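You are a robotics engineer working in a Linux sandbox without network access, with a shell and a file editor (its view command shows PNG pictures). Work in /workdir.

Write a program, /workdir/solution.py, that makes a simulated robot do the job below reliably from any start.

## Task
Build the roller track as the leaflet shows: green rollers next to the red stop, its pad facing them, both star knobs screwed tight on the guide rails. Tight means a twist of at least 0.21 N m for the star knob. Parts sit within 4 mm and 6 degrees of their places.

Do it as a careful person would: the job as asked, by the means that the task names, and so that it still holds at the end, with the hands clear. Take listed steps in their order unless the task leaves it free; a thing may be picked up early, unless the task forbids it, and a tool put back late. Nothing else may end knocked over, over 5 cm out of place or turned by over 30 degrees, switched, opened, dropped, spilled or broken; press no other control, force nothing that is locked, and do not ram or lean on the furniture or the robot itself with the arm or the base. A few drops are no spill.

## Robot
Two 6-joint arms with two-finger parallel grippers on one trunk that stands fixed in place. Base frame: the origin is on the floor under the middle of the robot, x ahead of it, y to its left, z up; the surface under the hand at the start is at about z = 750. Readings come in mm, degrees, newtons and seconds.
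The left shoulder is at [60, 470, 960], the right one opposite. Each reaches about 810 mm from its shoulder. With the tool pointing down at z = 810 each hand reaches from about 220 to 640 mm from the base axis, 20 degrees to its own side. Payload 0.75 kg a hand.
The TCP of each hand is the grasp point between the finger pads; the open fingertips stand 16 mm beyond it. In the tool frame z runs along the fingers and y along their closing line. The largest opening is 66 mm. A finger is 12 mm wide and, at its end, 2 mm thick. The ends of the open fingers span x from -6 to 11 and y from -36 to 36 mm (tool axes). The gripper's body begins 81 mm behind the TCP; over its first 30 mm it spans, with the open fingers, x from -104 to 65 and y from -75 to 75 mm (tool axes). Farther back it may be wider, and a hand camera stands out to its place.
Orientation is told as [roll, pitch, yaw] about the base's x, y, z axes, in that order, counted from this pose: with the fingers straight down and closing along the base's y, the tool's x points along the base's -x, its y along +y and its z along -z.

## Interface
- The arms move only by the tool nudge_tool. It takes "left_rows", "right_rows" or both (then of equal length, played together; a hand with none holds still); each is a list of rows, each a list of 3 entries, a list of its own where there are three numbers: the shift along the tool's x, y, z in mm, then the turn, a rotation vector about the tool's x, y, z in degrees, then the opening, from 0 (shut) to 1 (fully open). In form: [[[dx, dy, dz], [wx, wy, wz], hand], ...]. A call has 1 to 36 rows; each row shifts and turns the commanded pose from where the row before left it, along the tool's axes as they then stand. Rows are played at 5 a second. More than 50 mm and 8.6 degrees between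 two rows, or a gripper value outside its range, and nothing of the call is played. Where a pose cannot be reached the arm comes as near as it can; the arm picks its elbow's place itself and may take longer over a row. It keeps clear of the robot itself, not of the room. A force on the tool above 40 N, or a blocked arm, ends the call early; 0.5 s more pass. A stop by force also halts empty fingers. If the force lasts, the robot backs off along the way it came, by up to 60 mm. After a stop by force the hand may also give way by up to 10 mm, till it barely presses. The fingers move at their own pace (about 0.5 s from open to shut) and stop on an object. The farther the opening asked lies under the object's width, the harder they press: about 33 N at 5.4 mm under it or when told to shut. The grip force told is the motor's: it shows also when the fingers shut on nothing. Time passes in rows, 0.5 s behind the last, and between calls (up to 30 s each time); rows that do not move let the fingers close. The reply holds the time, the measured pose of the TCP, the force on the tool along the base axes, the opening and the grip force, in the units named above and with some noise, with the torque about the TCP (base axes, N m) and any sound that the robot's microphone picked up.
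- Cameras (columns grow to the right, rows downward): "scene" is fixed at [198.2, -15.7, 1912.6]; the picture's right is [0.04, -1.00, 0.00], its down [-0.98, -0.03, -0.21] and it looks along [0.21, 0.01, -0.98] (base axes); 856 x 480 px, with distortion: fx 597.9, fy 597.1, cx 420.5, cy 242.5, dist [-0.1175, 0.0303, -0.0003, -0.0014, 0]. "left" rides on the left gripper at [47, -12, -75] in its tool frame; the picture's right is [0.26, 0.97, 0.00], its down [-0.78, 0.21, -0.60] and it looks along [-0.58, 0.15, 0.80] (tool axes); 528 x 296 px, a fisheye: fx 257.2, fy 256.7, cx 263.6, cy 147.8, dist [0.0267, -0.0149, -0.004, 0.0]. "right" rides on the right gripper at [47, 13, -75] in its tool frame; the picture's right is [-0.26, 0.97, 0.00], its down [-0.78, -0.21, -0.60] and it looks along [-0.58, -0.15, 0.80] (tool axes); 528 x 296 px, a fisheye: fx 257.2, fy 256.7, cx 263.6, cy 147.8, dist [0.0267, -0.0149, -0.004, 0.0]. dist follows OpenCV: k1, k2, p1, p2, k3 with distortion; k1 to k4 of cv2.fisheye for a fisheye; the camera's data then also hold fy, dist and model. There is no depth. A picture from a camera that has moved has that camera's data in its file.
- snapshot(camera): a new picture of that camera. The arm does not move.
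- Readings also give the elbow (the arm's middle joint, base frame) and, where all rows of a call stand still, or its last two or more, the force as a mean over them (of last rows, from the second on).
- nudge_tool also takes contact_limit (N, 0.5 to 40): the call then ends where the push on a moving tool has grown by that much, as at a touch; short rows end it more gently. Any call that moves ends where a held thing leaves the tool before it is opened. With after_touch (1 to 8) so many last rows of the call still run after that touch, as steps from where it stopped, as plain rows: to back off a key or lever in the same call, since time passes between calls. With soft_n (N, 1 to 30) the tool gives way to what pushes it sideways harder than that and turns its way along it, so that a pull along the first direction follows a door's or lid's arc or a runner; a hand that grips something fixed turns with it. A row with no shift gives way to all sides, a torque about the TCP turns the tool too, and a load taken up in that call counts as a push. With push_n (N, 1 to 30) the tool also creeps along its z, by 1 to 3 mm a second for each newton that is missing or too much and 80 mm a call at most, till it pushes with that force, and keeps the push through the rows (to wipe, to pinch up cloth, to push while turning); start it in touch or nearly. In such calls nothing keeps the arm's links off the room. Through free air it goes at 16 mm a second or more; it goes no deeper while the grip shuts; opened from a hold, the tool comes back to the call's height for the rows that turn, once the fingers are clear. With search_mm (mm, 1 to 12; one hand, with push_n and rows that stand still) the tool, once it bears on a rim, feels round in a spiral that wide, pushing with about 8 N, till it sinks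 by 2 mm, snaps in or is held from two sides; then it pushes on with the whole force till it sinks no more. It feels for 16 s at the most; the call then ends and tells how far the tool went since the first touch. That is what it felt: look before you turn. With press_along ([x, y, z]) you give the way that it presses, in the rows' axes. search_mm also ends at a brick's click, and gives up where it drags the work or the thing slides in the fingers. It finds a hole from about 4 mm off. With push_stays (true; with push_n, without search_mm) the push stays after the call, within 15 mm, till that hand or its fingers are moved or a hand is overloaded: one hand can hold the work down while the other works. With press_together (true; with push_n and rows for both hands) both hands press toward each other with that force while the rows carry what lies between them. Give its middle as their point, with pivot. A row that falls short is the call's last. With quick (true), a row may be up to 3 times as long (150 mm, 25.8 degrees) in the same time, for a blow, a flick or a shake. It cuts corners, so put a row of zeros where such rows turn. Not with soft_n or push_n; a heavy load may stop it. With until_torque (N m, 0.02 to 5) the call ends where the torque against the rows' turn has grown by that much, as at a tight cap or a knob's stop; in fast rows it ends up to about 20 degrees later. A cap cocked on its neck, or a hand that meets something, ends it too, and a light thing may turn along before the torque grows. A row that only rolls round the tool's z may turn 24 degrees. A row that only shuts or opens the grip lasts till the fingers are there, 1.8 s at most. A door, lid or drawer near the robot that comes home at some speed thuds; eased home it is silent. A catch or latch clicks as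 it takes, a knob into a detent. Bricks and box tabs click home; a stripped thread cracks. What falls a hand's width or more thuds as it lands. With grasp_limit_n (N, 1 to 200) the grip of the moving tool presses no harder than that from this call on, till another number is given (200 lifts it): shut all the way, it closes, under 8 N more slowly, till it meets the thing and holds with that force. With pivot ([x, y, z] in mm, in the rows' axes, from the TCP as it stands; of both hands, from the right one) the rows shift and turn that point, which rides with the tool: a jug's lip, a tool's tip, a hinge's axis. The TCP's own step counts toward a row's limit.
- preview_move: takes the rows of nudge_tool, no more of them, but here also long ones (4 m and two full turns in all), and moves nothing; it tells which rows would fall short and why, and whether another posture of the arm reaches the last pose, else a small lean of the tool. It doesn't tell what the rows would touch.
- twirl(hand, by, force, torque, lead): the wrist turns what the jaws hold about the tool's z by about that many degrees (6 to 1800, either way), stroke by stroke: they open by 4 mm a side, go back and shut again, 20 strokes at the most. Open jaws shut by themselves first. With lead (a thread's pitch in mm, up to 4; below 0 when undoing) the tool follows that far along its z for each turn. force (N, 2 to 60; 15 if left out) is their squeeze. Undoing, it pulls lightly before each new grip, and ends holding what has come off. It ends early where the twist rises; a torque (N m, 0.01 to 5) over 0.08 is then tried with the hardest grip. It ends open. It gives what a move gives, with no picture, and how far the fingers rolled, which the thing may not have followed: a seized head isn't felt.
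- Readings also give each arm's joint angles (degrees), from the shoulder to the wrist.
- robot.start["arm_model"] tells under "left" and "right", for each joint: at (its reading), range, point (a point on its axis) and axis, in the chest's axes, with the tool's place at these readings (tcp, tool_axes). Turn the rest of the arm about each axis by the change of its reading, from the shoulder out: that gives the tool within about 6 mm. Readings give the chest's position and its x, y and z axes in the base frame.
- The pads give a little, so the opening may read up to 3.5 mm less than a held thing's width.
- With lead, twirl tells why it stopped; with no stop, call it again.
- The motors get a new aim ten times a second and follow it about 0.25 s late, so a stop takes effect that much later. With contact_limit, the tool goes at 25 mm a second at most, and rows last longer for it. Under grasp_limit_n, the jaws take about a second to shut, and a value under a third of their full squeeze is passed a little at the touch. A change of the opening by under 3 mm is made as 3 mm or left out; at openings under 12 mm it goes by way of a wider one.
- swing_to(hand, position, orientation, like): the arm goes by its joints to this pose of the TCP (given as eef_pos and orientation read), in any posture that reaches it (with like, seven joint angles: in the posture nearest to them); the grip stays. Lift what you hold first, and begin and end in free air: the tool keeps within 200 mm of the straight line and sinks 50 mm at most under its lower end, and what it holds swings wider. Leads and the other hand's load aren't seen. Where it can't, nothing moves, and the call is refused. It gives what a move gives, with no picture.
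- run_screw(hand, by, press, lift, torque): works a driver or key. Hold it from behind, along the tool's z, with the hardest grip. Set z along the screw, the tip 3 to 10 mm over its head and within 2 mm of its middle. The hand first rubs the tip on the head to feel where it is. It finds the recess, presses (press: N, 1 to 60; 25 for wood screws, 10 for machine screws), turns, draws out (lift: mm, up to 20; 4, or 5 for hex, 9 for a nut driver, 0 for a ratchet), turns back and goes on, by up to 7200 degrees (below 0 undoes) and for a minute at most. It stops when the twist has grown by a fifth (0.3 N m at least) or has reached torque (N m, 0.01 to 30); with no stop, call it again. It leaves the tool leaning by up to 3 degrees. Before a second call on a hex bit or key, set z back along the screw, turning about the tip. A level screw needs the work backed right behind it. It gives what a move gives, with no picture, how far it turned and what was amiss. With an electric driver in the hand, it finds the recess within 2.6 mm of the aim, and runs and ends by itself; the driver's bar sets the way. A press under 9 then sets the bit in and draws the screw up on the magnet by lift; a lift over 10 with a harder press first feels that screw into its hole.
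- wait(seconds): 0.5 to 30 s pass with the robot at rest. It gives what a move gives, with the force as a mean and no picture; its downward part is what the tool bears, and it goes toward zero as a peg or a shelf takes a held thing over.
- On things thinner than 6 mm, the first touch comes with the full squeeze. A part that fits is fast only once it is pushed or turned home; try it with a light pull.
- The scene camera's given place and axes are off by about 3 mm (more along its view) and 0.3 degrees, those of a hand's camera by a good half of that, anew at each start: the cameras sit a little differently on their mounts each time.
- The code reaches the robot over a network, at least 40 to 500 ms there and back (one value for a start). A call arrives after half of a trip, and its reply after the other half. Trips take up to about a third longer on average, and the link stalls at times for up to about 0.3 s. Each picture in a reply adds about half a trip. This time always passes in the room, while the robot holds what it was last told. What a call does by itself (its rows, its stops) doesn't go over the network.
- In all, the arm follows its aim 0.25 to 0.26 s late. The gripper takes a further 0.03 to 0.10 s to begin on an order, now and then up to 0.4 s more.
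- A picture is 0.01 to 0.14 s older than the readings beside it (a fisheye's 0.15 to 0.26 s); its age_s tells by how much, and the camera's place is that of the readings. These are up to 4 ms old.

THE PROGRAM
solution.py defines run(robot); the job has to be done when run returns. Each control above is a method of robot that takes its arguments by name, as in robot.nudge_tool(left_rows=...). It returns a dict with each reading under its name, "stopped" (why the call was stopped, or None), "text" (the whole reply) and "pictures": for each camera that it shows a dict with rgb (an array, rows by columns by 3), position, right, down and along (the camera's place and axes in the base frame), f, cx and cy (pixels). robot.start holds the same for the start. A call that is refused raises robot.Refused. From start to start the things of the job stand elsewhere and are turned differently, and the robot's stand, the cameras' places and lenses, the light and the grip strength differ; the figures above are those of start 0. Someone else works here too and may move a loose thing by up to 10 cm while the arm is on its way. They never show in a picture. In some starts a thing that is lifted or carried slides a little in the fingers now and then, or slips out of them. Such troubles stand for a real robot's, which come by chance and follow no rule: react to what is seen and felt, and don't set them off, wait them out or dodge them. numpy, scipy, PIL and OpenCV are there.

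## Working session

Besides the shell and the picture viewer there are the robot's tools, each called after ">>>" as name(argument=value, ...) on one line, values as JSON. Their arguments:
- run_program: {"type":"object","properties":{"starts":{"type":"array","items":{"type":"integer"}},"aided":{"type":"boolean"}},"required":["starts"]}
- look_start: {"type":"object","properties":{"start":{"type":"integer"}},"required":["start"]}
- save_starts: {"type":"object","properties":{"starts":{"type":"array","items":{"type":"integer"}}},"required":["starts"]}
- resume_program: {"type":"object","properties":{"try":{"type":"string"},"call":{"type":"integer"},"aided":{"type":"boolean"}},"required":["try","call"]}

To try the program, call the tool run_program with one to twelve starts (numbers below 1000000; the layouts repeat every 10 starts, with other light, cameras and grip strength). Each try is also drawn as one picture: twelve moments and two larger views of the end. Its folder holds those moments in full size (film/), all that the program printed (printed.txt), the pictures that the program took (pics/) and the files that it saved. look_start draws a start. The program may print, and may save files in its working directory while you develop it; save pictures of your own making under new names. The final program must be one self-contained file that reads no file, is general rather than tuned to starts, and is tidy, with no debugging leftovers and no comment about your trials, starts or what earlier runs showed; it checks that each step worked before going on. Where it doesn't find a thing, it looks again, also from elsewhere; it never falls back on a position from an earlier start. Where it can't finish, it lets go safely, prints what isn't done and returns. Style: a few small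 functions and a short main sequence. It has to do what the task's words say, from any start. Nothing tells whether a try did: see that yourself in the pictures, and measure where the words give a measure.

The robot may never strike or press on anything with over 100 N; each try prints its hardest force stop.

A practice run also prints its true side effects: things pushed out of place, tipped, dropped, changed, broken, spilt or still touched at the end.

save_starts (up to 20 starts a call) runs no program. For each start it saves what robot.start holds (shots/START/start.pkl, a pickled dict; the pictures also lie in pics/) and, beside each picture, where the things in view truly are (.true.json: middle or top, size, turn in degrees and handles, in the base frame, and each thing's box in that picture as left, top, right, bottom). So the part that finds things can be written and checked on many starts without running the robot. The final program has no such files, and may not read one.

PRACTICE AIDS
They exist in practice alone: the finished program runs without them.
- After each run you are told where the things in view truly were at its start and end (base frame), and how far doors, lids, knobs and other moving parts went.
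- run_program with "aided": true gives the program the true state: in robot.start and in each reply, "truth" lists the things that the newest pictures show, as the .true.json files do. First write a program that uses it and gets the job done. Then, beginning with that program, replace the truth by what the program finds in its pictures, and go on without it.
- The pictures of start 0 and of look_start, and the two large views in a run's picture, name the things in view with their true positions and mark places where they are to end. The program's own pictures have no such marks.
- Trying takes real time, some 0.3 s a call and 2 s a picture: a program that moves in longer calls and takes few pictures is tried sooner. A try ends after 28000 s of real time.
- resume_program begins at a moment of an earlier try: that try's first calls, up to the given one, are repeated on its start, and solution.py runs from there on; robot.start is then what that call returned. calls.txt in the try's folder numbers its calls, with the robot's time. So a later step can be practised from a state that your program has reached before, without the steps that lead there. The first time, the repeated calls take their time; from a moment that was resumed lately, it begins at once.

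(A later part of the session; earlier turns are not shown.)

```bash
cd /workdir; cat src/h_search.py src/i_bench.py
```

```text
# ---------------------------------------------------------------- finding things

def spins(step, end=360):
    return [turned(a * Z) for a in range(0, end, step)]


def top_view(views, levels):
    """The table's colours (as logarithms) seen from above, put together from views at these height maps."""
    points = np.array([np.dstack([MAP_POINTS, level])[::2, ::2] for level in levels])
    total, weights = 0, 0
    for view in views:
        pixels, rays = view.project(points), points - view.eye
        weight = sample(view.free, pixels) * (unit(rays)[..., 2] * np.minimum(view.lens["f"] / norm(rays, axis=-1), 0.6)) ** 2
        total += np.sum(weight[..., None] * np.log(sample(view.rgb, pixels) + 12), axis=0)
        weights += weight.sum(0)
    nearest = tuple(distance_transform_edt(weights < 1e-4, return_distances=False, return_indices=True))
    return np.float32(total[nearest] / weights[nearest][..., None])


def shade(image, colour):
    """How much each place of a top view has that colour."""
    if colour == "mirror":
        grey = np.exp(-np.sum(((image[..., :1] - image - np.float32([0, 0, 0.04])) / 0.2) ** 2, axis=2))
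        return grey * np.clip((image.mean(2) - 4.0) / 0.7, 0, 1)
    return np.maximum(image @ np.float32(TINTS[colour]), LEAST_TINT.get(colour, -9))


def standing_out(plan, half):
    """How much a rectangle with these half sides stands out on all sides, at each place of a plan."""
    scores = 0
    for axis, side in itertools.product((0, 1), (1, -1)):
        strips = cv2.blur(plan, (3, 2 * half[0] + 1) if axis else (2 * half[1] + 1, 3))
        inside = np.minimum(np.roll(strips, side * (half[axis] - 2), axis), strips + 0.1)
        contrast = np.maximum(inside - np.roll(strips, side * (half[axis] + 3), axis), 0)
        scores += np.log(0.1 + contrast / (contrast + 0.3))
    return scores


def sightings(views, kind, T, ground, allowed):
    """Scores and poses of allowed places where the views may show a thing that lies on the ground as in T."""
    colour, corners = SHAPES[kind].solids[0]
    *footprint, top = abs(apply(T, SHAPES[kind].corners if kind in ("frame", "knob") else corners)).max(0)
    image = shade(top_view(views, [ground + min(height, top) for height in np.arange(12, max(top, 13), 18)]), colour)
    grid = np.dstack([*np.mgrid[-720:720:3, -720:720:3], np.zeros((480, 480))])
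    hits = []
    for spin in spins(int(np.clip(500 / footprint[0], 3, 30)), 180):
        points = apply(spin, grid) + 480 * X
        plan = sample(image, np.clip((points[..., :2] - MAP_CORNER) / CELL / 2, 0, np.subtract(image.shape[:2], 1))[..., ::-1])
        scores = standing_out(plan, np.round(np.divide(footprint, 3)).astype(int))
        peaks = (scores == cv2.dilate(scores, np.ones((15, 15)))) & (scores > -6.5) & allowed[cells(points)]
        hits += [(score, pose(spot + ground[cells(spot)] * Z) @ spin @ T) for score, spot in zip(scores[peaks], points[peaks])]
    return hits


def distinct(hits, count):
    """The poses of the best hits, leaving out those that lie close to a better one."""
    kept = []
    for _, T in sorted(hits, key=lambda hit: -hit[0]):
        if len(kept) < count and all(norm((T - other)[:2, 3]) > 25 for other in kept):
            kept.append(T)
    return kept


def best_fit(views, kind, poses, unsure, reach, blockers=(), riders=()):
    """The one of these poses that the views bear out best once it is fitted."""
    trials = [Thing(kind, T, unsure, riders) for T in poses]
    for trial in trials:
        fit([copy.copy(view) for view in views], [trial], reach, blockers)
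    return max(trials, key=lambda trial: trial.evidence)


# ---------------------------------------------------------------- the bench

FIXED = doubt(0, 0)
LEVEL = doubt((1, 1, 0), (0, 0, 0.2))
NUDGED = doubt((3, 3, 0.3), (0.1, 0.1, 1))
SHIFTED = doubt((15, 15, 0), (0, 0, 4))
ASKEW = doubt((4, 4, 2), (3, 3, 5))
LOOSE = doubt((12, 12, 5), (4, 4, 12))
SLIPPED = doubt((4, 0.3, 4), (1, 6, 1))
SLIPS = [pose((x, 0, z), rot(tilt * Y)) for x, z in ((0, 0), (0, 7), (12, 0), (-12, 0)) for tilt in (-24, -12, 0, 12, 24)]
GONE, SEEN, GOOD = 0.3, 0.45, 0.6  # levels of support


class Lost(Snag):
    """A thing is not where it was."""


def sits(part, seat):
    off = difference(part.T, seat) * ((1, 1, 1, 0.5, 0.5, 0) if part.kind == "knob" else 1)
    return norm(off[:3]) < 3.5 and norm(off[3:]) < 5


class Bench:
    """The robot and what it knows of the things before it."""

    def __init__(self, robot):
        self.robot = robot
        self.arms = self.left, self.right = Arm(robot, "left"), Arm(robot, "right")
        self.left.other, self.right.other = self.right, self.left
        picture = robot.start["pictures"]["scene"]
        self.scene = View(picture, camera_pose(picture))
        self.board = self.frame = self.home = None
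        self.parts, self.lost, self.fitted = [], [], {}
        self.chance, self.setbacks = np.random.default_rng(0), 0

    def things(self, without=()):
        """All that is on the table."""
        things = dict.fromkeys([self.board, *(self.frame.pieces() if self.frame else ()), *self.parts])
        return [thing for thing in things if thing not in (*self.held(), *without)]

    def held(self):
        return [arm.part for arm in self.arms if arm.part]

    def loose(self):
        return self.things([self.board, *self.frame.pieces()])

    def fast(self, part):
        """Whether a part is kept in its seat by a rail or a knob."""
        kinds = {other.kind for other in self.fitted}
        return part in self.fitted and ("knob" in kinds or "rail" in kinds - {part.kind})

    def room(self, *without):
        return Room(self.things(without) + [Thing("fittings", self.board.T), Thing("leaflet", self.home), Thing("trunk", np.eye(4))])

    def missing(self, kind):
        return COUNTS[kind] - sum(part.kind == kind for part in self.parts)

    def park(self, arm):
        """Folds an arm where it hides least of the table from the scene camera."""
        table = box(range(240, 730, 60), range(-600, 601, 60), [TABLE + 20])

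        def hidden(q):
            hides = [t.shape.hides(apply(inv(t.T), self.scene.eye), apply(inv(t.T), table), 10) for t in arm.outline(q)]
            return np.any(hides, axis=0).sum() + abs(q[0]) / 50

        postures = [FOLDED_WITH_LOAD] if arm.part else [np.r_[turn * arm.side, FOLDED[1:]] for turn in range(-45, 76, 15)]
        if abs(arm.q - postures[0])[1:].max() > 8:
            arm.travel(arm.tool_at(min(postures, key=hidden), arm.errors))

    def overview(self):
        """A picture from the scene camera, with the arms out of the way."""
        for arm in self.arms:
            self.park(arm)
        self.scene = View(self.robot.snapshot(camera="scene")["pictures"]["scene"], self.scene.T, unsure=doubt(1, 0.05))
        for thing in self.left.outline(self.left.q) + self.right.outline(self.right.q):
            self.scene.cover(thing.shape, thing.T)
        return self.scene

    def hand_view(self, arm):
        """A picture from a hand's camera; it also shows how the hand now holds its load."""
        view = View(self.robot.snapshot(camera=arm.hand)["pictures"][arm.hand], arm.T, arm.mount, q=arm.q)
        for thing in arm.fingers(arm.T) + arm.other.outline(arm.other.q):
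            view.cover(thing.shape, thing.T)
        if arm.load:
            view.T = np.eye(4)
            for slips in ([np.eye(4)], SLIPS):
                load = best_fit([view], arm.load.kind, slips @ arm.load.T, SLIPPED, 16)
                note("  load", difference(load.T, arm.load.T), load.support, load.samples)
                if load.support > GOOD:
                    break
            arm.load = load if load.support > SEEN else arm.load
            view.cover(arm.load.shape, arm.load.T)
        view.T, view.doubt = arm.T, doubt(1, 0.3)
        return view

    def glance(self, arm, thing, unsure, reach=10):
        """Tells whether a new picture from a hand shows a thing, and if so takes over the poses that it shows."""
        view = self.hand_view(arm)
        things = {t: t.T for t in (self.board, self.frame, thing)}
        self.board.doubt, self.frame.doubt, thing.doubt = NUDGED, NUDGED, unsure
        known = arm.errors, arm.doubt
        before = arm.T
        arm.learn(view, list(things), reach, self.things())
        note("  look", thing.kind, difference(thing.T, things[thing]), thing.support, thing.samples, "arm", difference(arm.T, before)[:3])
        shot(self, arm, view, thing)
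        if thing.support < SEEN:
            arm.errors, arm.doubt = known
        for t in things:
            t.T = t.T if min(t.support, thing.support) >= SEEN else things[t]
        return thing.support >= SEEN

    def look(self, arm, thing, unsure, reach=10):
        if not self.glance(arm, thing, unsure, reach):
            raise Lost(thing)

    def vantage(self, arm, T):
        """The pose near T from which a hand's camera sees most of the frame, past its fingers and its load."""
        view = View(self.robot.start["pictures"][arm.hand], np.eye(4), arm.mount)
        for thing in arm.fingers() + [arm.load]:
            view.cover(thing.shape, thing.T)

        def worth(T):
            view.T = T
            slopes = Matches(view, self.frame, self.things(), 0).pull(1)[1][:, :2]
            return np.linalg.eigvalsh(slopes.T @ slopes)[0] / (3 + min(strain(arm.joints(T)), 9))

        return max((arm.lifted(moved(T, 45 * spin[:3, 0])) for spin in spins(45)), key=worth)

    def views_from_afar(self, arm, targets):
        """Views of these points, from postures that differ as much as may be."""
        turns = [rot(yaw * Z) @ rot(pitch * Y) @ rot(roll * X) @ DOWN
                 for yaw in range(0, 360, 30) for pitch in (-15, 5, 25) for roll in (-15, 15)]
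        room, postures, views = self.room(), [arm.q], []
        for target in [] if arm.part else targets:
            self.park(arm.other)
            tools = np.array([arm.lifted(pose(target - R @ [-50, 0, 210], R)) for R in turns])
            novelty = np.min([np.minimum(abs(arm.joints(tools) - q), 60).sum(1) for q in postures], axis=0)
            efforts = room.effort(arm, tools) - novelty / 80
            if np.isfinite(efforts.min()):
                arm.travel(tools[efforts.argmin()])
                postures.append(arm.q)
                views.append(self.hand_view(arm))
        return views

    def sweep(self, arm):
        """Views of an arm's half of the table."""
        spots = np.array([(0, 130), (-90, 400), (-90, 100), (90, 460), (60, 180), (-20, 330)]) * [1, arm.side]
        spots = spots + self.chance.uniform(-30, 30, spots.shape)
        return self.views_from_afar(arm, apply(self.board.T, np.pad(spots, ((0, 0), (0, 1)))))

    def find_large(self, kind, views, witnesses):
        """The board or the frame, as the views suggest it and the witnesses (views) bear it out."""
        poses = distinct(sightings(views, kind, np.eye(4), np.full(MAP_SIZE, BOARD_TOP), norm(MAP_POINTS - (490, 0), axis=2) < 280), 3)
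        return best_fit(witnesses, kind, [T if T[0, 0] > 0 else T @ turned(180 * Z) for T in poses], SHIFTED, 10)

    def find(self, kind, views, on_frame=False):
        """Adds the missing parts of a kind that the views show, beside the frame or on it."""
        room = Room([self.board, self.frame, *self.fitted])
        ground = room.far if on_frame else room.heights
        allowed = (abs(MAP_POINTS - self.board.T[:2, 3] - (40, 0)) < (245, 640)).all(2) & ((room.about > BOARD_TOP + 4) == on_frame)
        rests = [pose(height * Z, rot(tilt)) for tilt, height, _ in RESTS[kind][:2 if kind == "stop" else 1]]
        hits = [hit for T in rests for hit in sightings(views, kind, T, ground, allowed)]
        found = [best_fit(views, kind, [part.T], LOOSE, 10, self.things()) for part in self.lost[-2:] if part.kind == kind]
        found = [part for k, part in enumerate(found) if part.support > GOOD and self.vacant(kind, part.T, found[:k])]
        for T in [T for T in distinct(hits, 40) if self.vacant(kind, T)][:10]:
            if sum(part.support > 0.75 for part in found) < self.missing(kind):
                part = self.identify(kind, T, views, ground)
                note("  cand", kind, part.T[:3, 3].round(), part.support, part.samples)
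                found = sorted(found + [part], key=lambda part: -part.support)
                found = [part for k, part in enumerate(found) if self.vacant(kind, part.T, found[:k])]
        self.parts += [part for part in found if part.support > GOOD][:self.missing(kind)]

    def identify(self, kind, T, views, ground):
        """The way of lying that the views bear out best, for a part that was sighted at about this pose."""
        levels = set(ground[cells(T[:3, 3] + box((-5, 5), (-5, 5), [0]))].round())
        feet = [pose([*T[:2, 3], level], rot(heading(T[:, 0]) * Z)) for level in levels]
        poses = [foot @ spin @ pose(height * Z, rot(tilt)) for foot in feet for tilt, height, period in RESTS[kind]
                 for spin in spins(30 if kind == "knob" else 180, period)]
        shown = [len(Matches(view, Thing(kind, T), self.things(), 0).points) for view in views]
        views = [views[k] for k in np.argsort(shown)[-5:]]
        upright = best_fit(views, kind, poses, doubt((12, 12, 0.3), (1, 1, 12)), 14, self.things())
        return best_fit(views, kind, [upright.T], LOOSE, 8, self.things())

    def vacant(self, kind, T, others=()):
        """Whether a part at this pose would be clear of all that is known."""
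        corners = SHAPES[kind].solids[0][1]
        core = apply(T, box(*np.outer(corners.max(0), np.linspace(-0.6, 0.6, 5))))
        return all(thing.shape.distance(apply(inv(thing.T), core)).min() > 0 for thing in [*self.things([self.board]), *others])

    def calibrate(self, sweeps):
        """Teaches the arms their errors from their views, those with most of the frame first."""
        for arm, views in zip(self.arms, sweeps):
            for view in sorted(views, key=lambda view: -len(Matches(view, self.frame, [], 0).points)):
                arm.forget_spot()
                arm.learn(view, self.things())
                note("  cal", arm.hand, self.board.support, self.frame.support, self.frame.samples)

    def review(self, spot):
        """Looks again at all that is near a spot, and searches for what is not where it was."""
        arm = min(self.arms, key=lambda arm: (bool(arm.part), norm(arm.shoulder - spot)))
        spot = np.r_[spot[:2], BOARD_TOP]
        views = self.views_from_afar(arm, spot + [(-50, -50, 0), (-50, 50, 0), (30, 0, 0)])
        self.settle_in(views, [arm] * len(views))
        for part in self.things([self.board, self.frame]):
            if norm(part.T[:3, 3] - spot) < 200 and not self.fast(part):
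                self.confirm(part, views)
        self.search(views)

    def settle_in(self, views, arms):
        """Adds a scene view to new hand views, makes sure of board and frame, and fits the views to them."""
        views.append(self.overview())
        shift = np.eye(4)
        for thing in (self.board, self.frame):
            others = self.things([thing])
            seen = best_fit(views, thing.kind, [shift @ thing.T], SHIFTED, 12, others, thing.riders)
            if seen.support < GOOD:
                found = self.find_large(thing.kind, views, views).T
                poses = [seen.T] + [T for T in found @ spins(180) if T[:3, 0] @ thing.T[:3, 0] > 0]
                poses += [moved(shift @ thing.T, 25 * spin[:3, 0]) for spin in spins(60)]
                seen = best_fit(views, thing.kind, poses, SHIFTED, 20, others, thing.riders)
            note("  again", thing.kind, difference(seen.T, thing.T), seen.support)
            if seen.support < SEEN:
                raise Lost(thing)
            shift, thing.T = seen.T @ inv(thing.T), seen.T
        for arm, view in zip(arms, views):
            self.board.doubt, self.frame.doubt = NUDGED, LEVEL
            arm.learn(view, [self.board, self.frame], blockers=self.things())

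    def confirm(self, part, views):
        """Notes if a part has left its seat, and forgets a loose one that the views do not show where it was."""
        seen = best_fit(views, part.kind, [part.T], ASKEW, 8, self.things([part]))
        note("  confirm", part.kind, difference(seen.T, part.T), seen.support, seen.samples)
        if seen.samples > 60:
            if seen.support < GONE or seen.support > GOOD and not sits(seen, part.T):
                self.fitted.pop(part, None)
            if seen.support > GOOD:
                part.T = seen.T
            elif part not in self.fitted:
                self.forget(part)

    def forget(self, part):
        self.parts.remove(part)
        self.fitted.pop(part, None)
        self.lost.append(part)

    def search(self, views):
        """Finds the missing parts: in these views, and else in new ones of the whole table."""
        for arms in ([], self.arms):
            sweeps = [(arm, view) for arm in arms if any(map(self.missing, COUNTS)) for view in self.sweep(arm)]
            if sweeps:
                more = [view for _, view in sweeps]
                self.settle_in(more, [arm for arm, _ in sweeps])
                views = views + more
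            for on_frame, kind in itertools.product((False, True), COUNTS):
                if self.missing(kind):
                    self.find(kind, views, on_frame)

    def survey(self):
        scene = self.overview()
        self.board = self.find_large("board", [scene], [scene])
        self.home = self.board.T
        sweeps = [self.sweep(arm) for arm in self.arms]
        views = sum(sweeps, [scene])
        self.frame = self.find_large("frame", views, [scene])
        self.board.doubt, self.frame.doubt = NUDGED, FIXED
        self.calibrate(sweeps)
        self.frame = best_fit(views, "frame", [self.frame.T @ spin for spin in spins(180)], FIXED, 3, riders=self.fitted)
        self.home = self.board.T
        scene.doubt = doubt(4, 0.3)
        fit([scene], self.things(), 6)
        self.search(views)
```

```bash
cd /workdir; cat src/j_routes.py src/l_job.py; cat dev/e6.py dev/rec.py
```

```text
# ---------------------------------------------------------------- grasps and routes

PLAY = 10.0  # how much wider than a part the fingers open
REGRIP = 6.0  # the effort of changing the grip
# Where parts can be held: closing axis, width, the point between the pads, and how far the tips reach past that point.
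ROLLER_HOLDS = [(Y, 30, (0, 0, 0), 9), (Y, 30, (0, 0, 0), 6)]
HOLDS = {
    "steel": ROLLER_HOLDS, "green": ROLLER_HOLDS,
    "knob": [(axis, width, (0, 0, z), bite) for axis, head in ((Y, 30), (X, 33))
             for width, z, bite in ((head, 6, 7), (head, 0.5, 5), (17.2, -8, 6))],
    "rail": [(Y, 30, (x, 0, 2), 6) for x in (-30, -15)] + [(Z, 20, (x, 0, 0), 4) for x in (-35, 35)],
    "stop": [(Y, 20, (x, 4, 16), 8) for x in (-35, -15, 0, 15, 35)] + [(Y, 12, (x, 0, -16), 8) for x in (-35, 0, 35)]
            + [(Z, 60, (x, y, 0), 5) for x in (-40, 0, 40) for y in (-2, 2)],
}
ROLLER_TURNS = [spin @ turned(a * X) for spin in spins(180) for a in range(-40, 41, 10)]
SAME = {"steel": ROLLER_TURNS, "green": ROLLER_TURNS, "knob": spins(60), "rail": spins(360), "stop": spins(360)}
MEETINGS = [pose((x, 0, 990)) @ yaw @ turned(pitch * Y) @ turned(roll * X)
            for x in (400,) for yaw in spins(30) for pitch in range(-75, 76, 30) for roll in range(0, 360, 30)]

Grasp = namedtuple("Grasp", "tool width effort")
Leg = namedtuple("Leg", "arm grasp start end")


@functools.cache
def grasps(kind):
    """The ways to hold a part, as poses of the tool on the part."""
    found = []
    for (axis, width, point, bite), side, tilt in itertools.product(HOLDS[kind], (1, -1), range(0, 360, 15)):
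        across = rot(tilt * axis) @ np.roll(axis, 1)
        R = np.column_stack([across, side * axis, np.cross(across, side * axis)])
        tool = pose(point, R) @ pose((bite - 16) * Z)
        lever = norm(np.cross(point, axis))
        askance = abs(apply(tool, (47, 0, -75))[0]) * (kind != "knob")
        fingers, body = (SHAPES[kind].distance(apply(tool, p)).min() for p in (finger_points(width), BODY_POINTS))
        if fingers > -0.5 and body > 8 and (SAME[kind] is not ROLLER_TURNS or R[2, 2] < -0.4):
            found.append(Grasp(tool, width, (lever / 30) ** 2 + 4 / bite + askance / 50 + 3 * R[0, 2] ** 2 * (kind != "knob")))
    return found


def hand_balls(grasp):
    """Middles and radii of balls that cover an open hand."""
    finger = np.array([(2, 2, 10, 10), (2, 6, -6, 13), (0, 12, -25, 19), (-12, 17, -52, 22), (14, 17, -52, 22)])
    balls = [(finger + (0, grasp.width / 2 + PLAY / 2, 0, 0)) * (1, side, 1, 1) for side in (1, -1)]
    balls += [(0, y, -97, 34) for y in (-52, 0, 52)] + [(x, 0, -104, 38) for x in (-78, -40)] + [(48, 0, -88, 32)]
    balls = np.vstack(balls + [(0, 0, z, 52) for z in (-140, -200)])
    return apply(grasp.tool, balls[:, :3]), balls[:, 3]


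def clashes(these, those):
    """The effort of having two hands in these and those grasps at once; infinite where they would touch."""
    middles, radii = (np.concatenate(x) for x in zip(*map(hand_balls, those)))
    gaps = np.array([(cdist(middles, m) - r - radii[:, None]).reshape(len(those), -1).min(1) for m, r in map(hand_balls, these)])
    return np.where(gaps > 0, 3 * np.exp(-abs(gaps) / 10), np.inf)


def free_spots(bench, part, room):
    """Poses in which a part can be set down on the board, clear of all else."""
    spots = []
    for tilt, height, period in RESTS[part.kind][:2 if part.kind == "knob" else 1]:
        middles = apply(bench.board.T, box(range(-150, 151, 15), range(-420, 421, 15), [height]))
        for spin in spins(30, period):
            R = (spin @ turned(tilt))[:3, :3]
            outline = cells(middles[:, None] + part.shape.points[::20] @ R.T)
            free = middles[((abs(room.heights[outline] - BOARD_TOP) < 3) & (room.far[outline] < BOARD_TOP + 3)).all(1)]
            spots += [pose(middle, R) for middle in np.random.default_rng(len(spots)).permutation(free)[:20]]
    return spots


class Routes:
    """The easiest ways to get a part into each grasp of each arm, by setting it down or handing it over if need be."""

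    def __init__(self, bench, part, regrips):
        if SAME[part.kind] is ROLLER_TURNS:
            part.T = part.T @ turned(heading(part.T[2, 2:0:-1] * (1, -1)) * X)
        self.bench, self.part, self.room = bench, part, bench.room(part)
        self.nodes = list(itertools.product(bench.arms, grasps(part.kind)))
        count = len(self.nodes)
        graph = np.full((count + 1, count + 1), np.inf)
        self.places, self.via = [part.T], np.zeros(graph.shape, int)
        held = [arm.part is part and arm.grasp is grasp for arm, grasp in self.nodes]
        graph[-1, :-1] = np.where(held, 1, np.inf) if any(held) else self.efforts([part.T]).min(1)
        if regrips:
            meeting = np.full((count, count), np.inf)
            meeting[:count // 2, count // 2:] = meeting[count // 2:, :count // 2] = clashes(*[grasps(part.kind)] * 2)
            self.connect(graph, free_spots(bench, part, self.room), np.zeros((count, count)))
            self.connect(graph, MEETINGS[::len(SAME[part.kind]) | 1], meeting)
        graph[:, :-1] += [grasp.effort + bench.chance.uniform(0, max(bench.setbacks - 1, 0) * 3) for _, grasp in self.nodes]
        self.costs, self.before = dijkstra(graph, indices=count, return_predecessors=True)

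    def efforts(self, places):
        """How hard it is to hold the part: by place, by the turn that leaves it the same, and by node."""
        tools, widths, _ = map(np.array, zip(*grasps(self.part.kind)))
        tools = (np.reshape(places, (-1, 1, 4, 4)) @ SAME[self.part.kind])[:, :, None] @ tools
        return np.concatenate([self.room.effort(arm, tools, np.minimum(widths + PLAY, WIDE_OPEN)) for arm in self.bench.arms], axis=2)

    def connect(self, graph, places, extra):
        for T, efforts in zip(places, self.efforts(places).min(1)):
            able = np.flatnonzero(np.isfinite(efforts))
            pairs = np.ix_(able, able)
            costs = efforts[able, None] + efforts[able] + extra[pairs] + REGRIP
            self.via[pairs] = np.where(costs < graph[pairs], len(self.places), self.via[pairs])
            graph[pairs] = np.minimum(costs, graph[pairs])
            self.places.append(T)

    def best(self, goals):
        """The effort and the legs of the easiest route to any of the goals."""
        totals = self.costs[:-1] + 2 * self.efforts(goals)
        if not np.isfinite(totals).any():
            return np.inf, []
        goal, turn, node = np.unravel_index(totals.argmin(), totals.shape)
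        turns = SAME[self.part.kind]
        legs, end = [], goals[goal] @ turns[turn]
        while True:
            before = self.before[node]
            place = self.places[self.via[before, node]]
            easiest = self.efforts([place])[0].argmin(0)
            legs.insert(0, Leg(*self.nodes[node], place @ turns[easiest[node]], end))
            if before == len(self.nodes):
                return totals.min(), legs
            node, end = before, place @ turns[easiest[before]]


# ---------------------------------------------------------------- the job

NAMES = {"steel": "steel roller", "green": "green roller", "stop": "end stop", "rail": "guide rail", "knob": "star knob"}


def steps(bench):
    """The leaflet's steps, as the kind of each part and its seat on the frame."""
    def base(seat):
        return (bench.frame.T @ seat)[:3, 3]

    rollers = [pose((x, 0, 42.5), rot(90 * Z)) for x in NOTCHES]
    sides = sorted((pose(y * Y) for y in (RAIL_Y, -RAIL_Y)), key=lambda side: base(side)[0])
    return ([("steel", seat) for seat in sorted(rollers[:4], key=lambda seat: base(seat)[1])]
            + [("green", seat) for seat in sorted(rollers[4:], key=lambda seat: base(seat)[1])]
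            + [("stop", pose((STOP_SLOT, 0, 61), rot(90 * Z)))]
            + [("rail", side @ pose((WALL_TOP + 10) * Z)) for side in sides]
            + [("knob", side @ pose((STUD_X, 0, WALL_TOP + 33))) for side in sides[::-1]])


def occupant(bench, seat):
    return next((part for part, T in bench.fitted.items() if norm((T - seat)[:3, 3]) < 2), None)


def undone(bench):
    return [(kind, seat) for kind, seat in steps(bench) if not occupant(bench, seat)]


def choose(bench, kind, seat):
    """The part to use for a seat, and its route there."""
    options = [(np.inf, None, [])]
    for regrips in (False, True):
        for part in bench.held() or bench.loose():
            if part.kind == kind:
                effort, legs = Routes(bench, part, regrips).best([bench.frame.T @ seat])
                options.append((effort + abs(part.T[1, 3]) / 60, part, legs))
        effort, part, legs = min(options, key=lambda option: option[0])
        note("choose", kind, effort, len(legs))
        if effort < 22:
            break
    return part, legs


def set_aside(bench, part):
    """Lays a part on a free spot of the board."""
    for regrips in (False, True):
        routes = Routes(bench, part, regrips)
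        legs = routes.best(free_spots(bench, part, routes.room))[1]
        if legs:
            return carry(bench, part, legs, bench.board)
    raise Snag("there is no place to lay a part aside")


def advance(bench):
    """Makes the next move of the job; where a seat is out of reach, toward drawing the board near."""
    kind, seat = undone(bench)[0]
    if kind not in ("rail", "knob") or np.isfinite(screwing(bench, bench.frame.T)):
        place = moved(seat, THREAD * Z) if kind == "knob" else seat
        if occupant(bench, place):
            return tighten(bench, occupant(bench, place), seat)
        part, legs = choose(bench, kind, place)
        if legs:
            return carry(bench, part, legs, bench.frame)
        if bench.missing(kind):
            raise Snag(f"a {NAMES[kind]} is not to be found")
    station = handy_station(bench)
    for part in bench.held() + in_the_way(bench, station):
        return set_aside(bench, part)
    slide_board(bench, station)


def untidy(bench):
    """What is still to be put back."""
    return bench.held() + [bench.board] * int(norm(bench.board.T - bench.home) > 35)


def tidy_up(bench):
    for part in bench.held():
        return set_aside(bench, part)
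    slide_board(bench, moved(bench.home, -12 * X))


def recover(bench, snag):
    """Frees the hands of what they do not hold firmly, and looks how things stand now."""
    suspects = [thing for thing in snag.args if isinstance(thing, Thing)]
    spot = (suspects or [max(bench.arms, key=lambda arm: norm(arm.q[1:] - FOLDED[1:]))])[0].T[:3, 3]
    for arm in bench.arms:
        arm.play(arm.still(3))
        slipped = arm.part and abs(arm.opening - arm.grasp.width) > 5
        suspects += [arm.part] if slipped else []
        if slipped or arm.grip < WIDE_OPEN and arm.part in (None, arm.other.part):
            let_go(arm)
    for part in set(suspects) & set(bench.parts) - set(bench.held()):
        bench.forget(part)
    bench.review(spot)


def work_off(bench, left, move):
    """Repeats a move until nothing is left to do, looking afresh after each snag; gives up when it stops gaining."""
    snag, least, idle = None, np.inf, 0
    while left(bench) and idle < 16:
        idle += 1
        if len(left(bench)) < least:
            least, idle, bench.setbacks = len(left(bench)), 0, 0
        try:
            if snag:
                recover(bench, snag)
            else:
                mark(bench)
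                move(bench)
            snag = None
        except (Snag, bench.robot.Refused) as new:
            note("SNAG", new.args and getattr(new.args[0], "kind", new.args[0]))
            snag = new
            bench.setbacks += 1


def run(robot):
    bench = Bench(robot)
    bench.survey()
    work_off(bench, undone, advance)
    work_off(bench, untidy, tidy_up)
    for arm in bench.arms:
        bench.park(arm)
    for kind, _ in undone(bench):
        print("Not done:", NAMES[kind])


def run(robot):
    b=restore(robot,*FROM) if FROM else Bench(robot)
    if not FROM: b.survey(); NOTES.clear(); note([k for k in COUNTS if b.missing(k)])
    work_off(b,lambda b:undone(b)[:max(0,len(undone(b))-(11-UPTO))],advance)
    note('UNDONE',[k for k,_ in undone(b)])
    if UPTO>=11: work_off(b,untidy,tidy_up)
    for arm in b.arms: b.park(arm)
    note('END',LOG[-1][2]['clock']); mark(b)
import pickle,time,traceback,os
np.set_printoptions(suppress=True,linewidth=200,precision=1)
LOG=[]; NOTES=[]; SHOTS=[]; MARKS={}
class Rec:
    def __init__(s,robot): s._r=robot; s.start=robot.start; s.Refused=robot.Refused; LOG.clear(); LOG.append(('start',{},robot.start))
    def __getattr__(s,n):
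        if n.startswith('_'): raise AttributeError(n)
        def f(**k):
            r=getattr(s._r,n)(**k); LOG.append((n,k,r))
            if r.get('stopped'): note('STOPPED',n,r['stopped'])
            return r
        return f
def note(*a): NOTES.append(f'{len(LOG)-1} '+' '.join(f'{x:.2f}' if isinstance(x,float) else ' '.join(str(x).split()) if isinstance(x,np.ndarray) else str(x) for x in a))
def shot(b,arm,view,thing): SHOTS.append((len(LOG)-1,arm.hand,view.T,view.mount,np.packbits(view.free),[(t.kind,t.T) for t in b.things([arm.part])],arm.load and (arm.load.kind,arm.load.T),arm.opening,thing.kind))
def mark(b):
    P=b.parts.index; note('MARK',len(b.fitted))
    MARKS[len(LOG)-1]=dict(home=b.home,board=b.board.T,frame=b.frame.T,parts=[(p.kind,p.T) for p in b.parts],fitted=[(P(p),s) for p,s in b.fitted.items()],scene=b.scene.T,pics=b.robot.start['pictures'],
        arms=[dict(errors=a.errors.copy(),doubt=a.doubt.copy(),mount=a.mount,aim=a.aim,grip=a.grip,held=a.part and (P(a.part),tuple(a.grasp),a.load.T)) for a in b.arms],reply=[r for n,k,r in LOG if 'clock' in r][-1])
def restore(robot,run,call):
    m=RESUME if 'RESUME' in globals() else pickle.load(open(f'/workdir/runs/{run}/marks.pkl','rb'))[call]
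    robot.start=dict(m['reply'],pictures=m['pics']); b=Bench(robot); b.scene.T=m['scene']
    b.board,b.frame=Thing('board',m['board']),Thing('frame',m['frame']); b.parts=[Thing(*p) for p in m['parts']]; b.frame.riders=b.fitted={b.parts[i]:s for i,s in m['fitted']}; b.home=m['home']
    for a,d in zip(b.arms,m['arms']):
        a.__dict__.update(d)
        if a.held: a.part=b.parts[a.held[0]]; a.grasp=min(grasps(a.part.kind),key=lambda g:norm(g.tool-a.held[1][0])); a.load=Thing(a.part.kind,a.held[2])
    return b
def save():
    pickle.dump(LOG,open('log.pkl','wb')); pickle.dump(SHOTS,open('shots.pkl','wb')); pickle.dump(MARKS,open('marks.pkl','wb')); open('notes.txt','w').write('\n'.join(NOTES)+'\n')
_run=globals().get('run')
def run(robot):
    try: _run(Rec(robot))
    except Exception: note(traceback.format_exc()[-900:])
    finally: save()
```

```bash
cd /workdir; cat src/k_handling.py
```

```text
# ---------------------------------------------------------------- handling

# How far above its seat a part first meets the frame.
ENTRY = {"steel": 21.5, "green": 21.5, "stop": 19, "rail": 31.5, "knob": 6}
PIN_HEIGHT, THREAD = 16.0, 6.5
TIGHT = 0.36  # N m as read: well over the 0.21 asked, since the reading is rough


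def approach(bench, arm, thing, grasp, unsure):
    """Brings the open fingers round a thing, looking at it on the way."""
    arm.grip = WIDE_OPEN
    arm.travel(arm.lifted(thing.T @ grasp.tool @ pose((35, 0, -90))))
    bench.look(arm, thing, unsure, 18)
    arm.grip = min(grasp.width + PLAY, WIDE_OPEN)
    arm.line(thing.T @ grasp.tool @ pose(-38 * Z), 20)
    bench.look(arm, thing, unsure)
    arm.settle(thing.T @ grasp.tool @ pose(-24 * Z), within=1.2)
    arm.settle(thing.T @ grasp.tool, within=1.2, tries=2)
    note("  at grasp", difference(arm.T, thing.T @ grasp.tool))


def close(arm, thing, width):
    arm.set_grip(0)
    note("  closed", arm.opening, width)
    if not -5 < arm.opening - width < 4:
        raise Lost(thing)


def let_go(arm, play=PLAY):
    """Opens the fingers a little and draws them back."""
    if arm.part:
        arm.part.T = arm.T @ arm.load.T
    arm.part = arm.load = None
    arm.relax()
    arm.set_grip(max(arm.grip, arm.opening + play))
    arm.line(arm.T @ pose(-45 * Z), 15)


def take(bench, part, leg):
    """Takes a part from where it lies, or from the other hand."""
    arm, part.T = leg.arm, leg.start
    if not arm.other.part:
        bench.park(arm.other)
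    approach(bench, arm, part, leg.grasp, ASKEW)
    close(arm, part, leg.grasp.width)
    off = difference(inv(arm.T) @ part.T, inv(leg.grasp.tool))
    arm.part, arm.grasp = part, leg.grasp
    arm.load = Thing(part.kind, moved(inv(leg.grasp.tool), off[:3] * (1, 0, 1), off[3:] * Y))
    if arm.other.part:
        let_go(arm.other)
        arm.other.line(arm.other.T @ pose(-70 * Z), 30)
        bench.park(arm.other)
    else:
        arm.line(moved(arm.T, 25 * Z))


def offer(arm, T):
    """Holds a part out at a pose, for the other hand."""
    tool = T @ inv(arm.load.T)
    arm.travel(arm.lifted(tool @ pose(-60 * Z)))
    arm.line(tool, 20)


def holding(arm, T, height=0):
    """The tool's pose when the held part is that high above a pose."""
    return moved(T, height * Z) @ inv(arm.load.T)


def height_above(arm, T):
    return (arm.T @ arm.load.T - T)[2, 3]


def hover(bench, arm, place):
    """Brings the held part to a pose over the frame, looking at both on the way."""
    arm.travel(bench.vantage(arm, holding(arm, bench.frame.T @ place, 30)))
    bench.look(arm, bench.frame, NUDGED)
    arm.line(arm.lifted(holding(arm, bench.frame.T @ place, 6)), 20)
    arm.line(holding(arm, bench.frame.T @ place, 6), 20)
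    bench.glance(arm, bench.frame, LEVEL, 4)
    arm.settle(holding(arm, bench.frame.T @ place), within=0.6, tries=5)
    note("  hover", difference(arm.T, holding(arm, bench.frame.T @ place)))


def slot_in(bench, arm, seat):
    """Lowers a roller or the stop one end first, and rests that end against its wall before the other follows."""
    entry, axis = ENTRY[arm.part.kind], seat[:3, 0]
    stages = [(-3.5, entry + 11, 6), (-3.5, entry - 1, 6), (3.5, entry - 1, 6), (3, entry - 7, 0), (1, 10, 0), (0, 0, 0)]
    ways = np.array([[moved(seat, side * x * axis + z * Z, side * tilt * np.cross(Z, axis)) for x, z, tilt in stages] for side in (1, -1)])
    way = ways[bench.room().effort(arm, bench.frame.T @ ways[:, 2] @ inv(arm.load.T), arm.opening).argmin()]
    hover(bench, arm, way[0])
    arm.follow(arm.joints(bench.frame.T @ way[1:] @ inv(arm.load.T)), 3, force=-3 * Z)
    note("  down", difference(arm.T, holding(arm, bench.frame.T @ seat)))
    return height_above(arm, bench.frame.T @ seat) < 8


def tap_down(arm, goal, level, play):
    """Lowers the held part past a level where a pin must enter it, tapping about in x, y and yaw until it does."""
    for tap in range(14):
        x, y, yaw = np.sqrt(tap) * rot(137.5 * tap * Z)[(0, 1, 1), 0] * play
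        aim = moved(goal, (x, y, 0), yaw * Z)
        if tap:
            arm.line(holding(arm, aim, level + 4), 4)
        arm.line(holding(arm, aim, level - 5), 2, force=-2 * Z)
        note("  tap", difference(arm.T @ arm.load.T, goal))
        if height_above(arm, goal) < level - 2.7:
            return True
    return False


def thread_on(bench, arm, seat):
    """Lowers a knob over its stud, or a rail over the stud and then over the pins."""
    entry = ENTRY[arm.part.kind]
    hover(bench, arm, moved(seat, (entry + 4) * Z))
    if not tap_down(arm, bench.frame.T @ seat, entry, (0.8, 0.8, 0)):
        return False
    if arm.part.kind == "rail":
        bench.glance(arm, bench.frame, NUDGED)
        if not tap_down(arm, bench.frame.T @ seat, PIN_HEIGHT, (0.2, 0.2, 0.6)):
            return False
    arm.line(holding(arm, bench.frame.T @ seat), 3, force=-4 * Z)
    note("  down", difference(arm.T, holding(arm, bench.frame.T @ seat)))
    return height_above(arm, bench.frame.T @ seat) < 3.5


def set_down(bench, arm, T):
    arm.travel(arm.lifted(holding(arm, T, 40)))
    bench.glance(arm, bench.board, NUDGED)
    arm.settle(holding(arm, T, 8), within=2)
    arm.line(holding(arm, T), 3, force=-Z)


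def put(bench, arm, base, seat):
    """Puts the held part down, and makes sure that it sits where it should."""
    part = arm.part
    method = thread_on if part.kind in ("rail", "knob") else slot_in
    if base is bench.board:
        set_down(bench, arm, base.T @ seat)
    elif not any(method(bench, arm, seat) for _ in range(4)):
        raise Snag("the part does not go home")
    let_go(arm)
    arm.grip = WIDE_OPEN
    arm.line(arm.lifted(arm.T @ pose((25, 0, -20))), 20)
    part.T = base.T @ seat
    seen = bench.glance(arm, part, ASKEW)
    note("  placed", difference(part.T, base.T @ seat))
    if base is bench.frame and sits(part, base.T @ seat):
        bench.fitted[part] = seat
    if not seen:
        raise Snag("the part is not plainly in its place")


def carry(bench, part, legs, base):
    """Follows a route as far as the next place where the part is put down."""
    seat = inv(base.T) @ legs[-1].end
    for leg in legs:
        note("leg", leg.arm.hand, part.kind, leg.grasp.width, leg.start[:3, 3].round(), leg.end[:3, 3].round())
        if leg.arm.part is not part:
            take(bench, part, leg)
        mark(bench)
        if leg is legs[-1]:
            return put(bench, leg.arm, base, seat)
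        if leg.end[2, 3] < SAFE_HEIGHT:
            return put(bench, leg.arm, bench.board, inv(bench.board.T) @ leg.end)
        offer(leg.arm, leg.end)


def wind(arm):
    """Gives the knob in the fingers one stroke, going on in small steps if it resists; tells whether it is tight."""
    with contextlib.suppress(Snag):
        arm.roll(300, 12, until_torque=0.15)
        return False
    for step in (7, 3, 3, 3, 3, 3, 3, 3, 3):
        arm.roll(step)
        note("  twist", arm.q[5], arm.twist)
        if arm.twist > TIGHT:
            return True
    return False


def tighten(bench, knob, seat):
    """Screws a knob from the top of its stud down onto the rail."""
    holds = moved(seat, 8.5 * Z) @ spins(30) @ pose(R=DOWN)
    facing = holds[:, 1, 0] * np.sign(seat[1, 3])
    efforts = np.array([bench.room(knob).effort(arm, bench.frame.T @ holds) - facing for arm in bench.arms])
    side, hold = np.unravel_index(efforts.argmin(), efforts.shape)
    arm = bench.arms[side]
    bench.park(arm.other)
    approach(bench, arm, bench.frame, Grasp(holds[hold], 40, 0), NUDGED)
    arm.relax()
    for _ in range(12):
        arm.roll(-165 - arm.q[5])
        close(arm, knob, 31)
        note("  stroke", difference(arm.T, bench.frame.T @ holds[hold])[:3])
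        if wind(arm):
            bench.fitted[knob] = seat
            return let_go(arm, 2 * PLAY)
        arm.set_grip(50)
    raise Snag("a knob does not get tight")


# ---------------------------------------------------------------- sliding the board

WALL = 35.8


def screwing(bench, frame):
    """How hard it is to screw the knobs onto a frame that stands at this pose."""
    tools = frame @ [[pose((STUD_X, y, 100), DOWN) @ spin for spin in spins(90)] for y in (RAIL_Y, -RAIL_Y)]
    knobs = [part for part in bench.loose() if part.kind == "knob"]
    return np.min([strain(arm.joints(tools)).min(1) + REGRIP * all(knob.T[1, 3] * arm.side < 0 for knob in knobs)
                   for arm in bench.arms], axis=0).sum()


def on_board(part):
    return apply(part.T, part.shape.corners)[:, 2].min() > BOARD_TOP - 5


def in_the_way(bench, station):
    """The parts on the table that the board would run into on its way to a station."""
    corners = box((-184, 184), (-454, 454), (-20, 100))
    swept = Shape([("wood", np.vstack([apply(T, corners) for T in (bench.board.T, station)]))], step=999)
    return [part for part in bench.loose() if not on_board(part) and swept.distance(apply(part.T, part.shape.points)).min() < 0]


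def frame_holds(bench, station):
    """The effort of sliding the board to a station, and the grasps of the two hands on the frame's near wall."""
    near = -np.sign(bench.frame.T[0, 1])
    holds = [Grasp(pose((x, near * RAIL_Y, 44), rot(tilt * Y) @ DOWN) @ spin @ pose((-2.5, 0, -10)), WALL, 2 - abs(x) / 60)
             for x in (-124, -72, 84, 133) for tilt in (-30, -15, 0, 15, 30) for spin in spins(180)]
    room = bench.room(*[part for part in bench.fitted if part.kind in ("steel", "green")])
    tools = bench.frame.T @ [hold.tool for hold in holds]
    left, right = (room.effort(arm, tools, WALL + PLAY) + strain(arm.joints(station @ inv(bench.board.T) @ tools))
                   + [hold.effort for hold in holds] for arm in bench.arms)
    efforts = left[:, None] + right + clashes(holds, holds)
    return efforts.min(), [holds[k] for k in np.unravel_index(efforts.argmin(), efforts.shape)]


def handy_station(bench):
    """Where to slide the board so that both studs can be reached from straight above."""
    def effort(station):
        return (screwing(bench, station @ inv(bench.board.T) @ bench.frame.T) + frame_holds(bench, station)[0] / 4
                + 4 * len(in_the_way(bench, station)) + norm(station - bench.home) / 100)

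    x = max(bench.home[0, 3] - 105, 382)
    return min((pose((x, y, BOARD_TOP), bench.home[:3, :3]) for y in range(-200, 201, 20)), key=effort)


def slide_board(bench, station):
    """Takes the frame's near wall in both hands, and slides frame and board over the table."""
    effort, holds = frame_holds(bench, station)
    if not np.isfinite(effort) or norm(station - bench.board.T) < 10:
        raise Snag("the work cannot be brought into reach")
    note("slide", bench.board.T[:2, 3], station[:2, 3], [h.tool[0, 3] for h in holds])
    cargo = {part: inv(bench.board.T) @ part.T for part in bench.loose() if on_board(part)}
    under = inv(bench.frame.T) @ bench.board.T
    bench.park(bench.right)
    for arm, hold in zip(bench.arms, holds):
        approach(bench, arm, bench.frame, hold, NUDGED)
        close(arm, bench.frame, WALL)
    drag(bench, station @ inv(under))
    bench.board.T = bench.frame.T @ under
    for arm in bench.arms:
        let_go(arm)
    for arm in bench.arms:
        arm.line(arm.lifted(arm.T), 20)
        bench.glance(arm, bench.frame, NUDGED, 14)
        bench.park(arm)
    for part, T in cargo.items():
        part.T = bench.board.T @ T


def drag(bench, goal):
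    """Moves the frame, held in both hands, to a pose, and takes the strain off the arms there."""
    grips, wound = [inv(bench.frame.T) @ arm.T for arm in bench.arms], np.zeros((2, 6))
    for _ in range(3):
        shares = np.linspace(0, 1, int(duration(bench.frame.T, goal, 8, 2)) + 4)[1:]
        path = np.array([moved(between(bench.frame.T, goal, share), Z) for share in shares])
        bench.left.play(*[arm.rows(arm.joints(path @ grip)) + arm.still(2) for arm, grip in zip(bench.arms, grips)])
        for arm, total in zip(bench.arms, wound):
            total += arm.aim - arm.q - arm.lead
            arm.aim = arm.q + arm.lead
        (a, b), (c, d) = [arm.T[:3, 3] for arm in bench.arms], [grip[:3, 3] for grip in grips]
        R = rot((heading(a - b) - heading(c - d)) * Z)
        bench.frame.T = pose([*((a + b - R @ (c + d)) / 2)[:2], bench.frame.T[2, 3]], R)
        note("  slid", difference(bench.frame.T, goal), a, b)
        if norm(difference(bench.frame.T, goal)) < 5:
            break
    for arm, total in zip(bench.arms, wound):
        arm.aim = arm.aim + total
    bench.left.play(*[arm.rows([arm.q] * 2) for arm in bench.arms])
```

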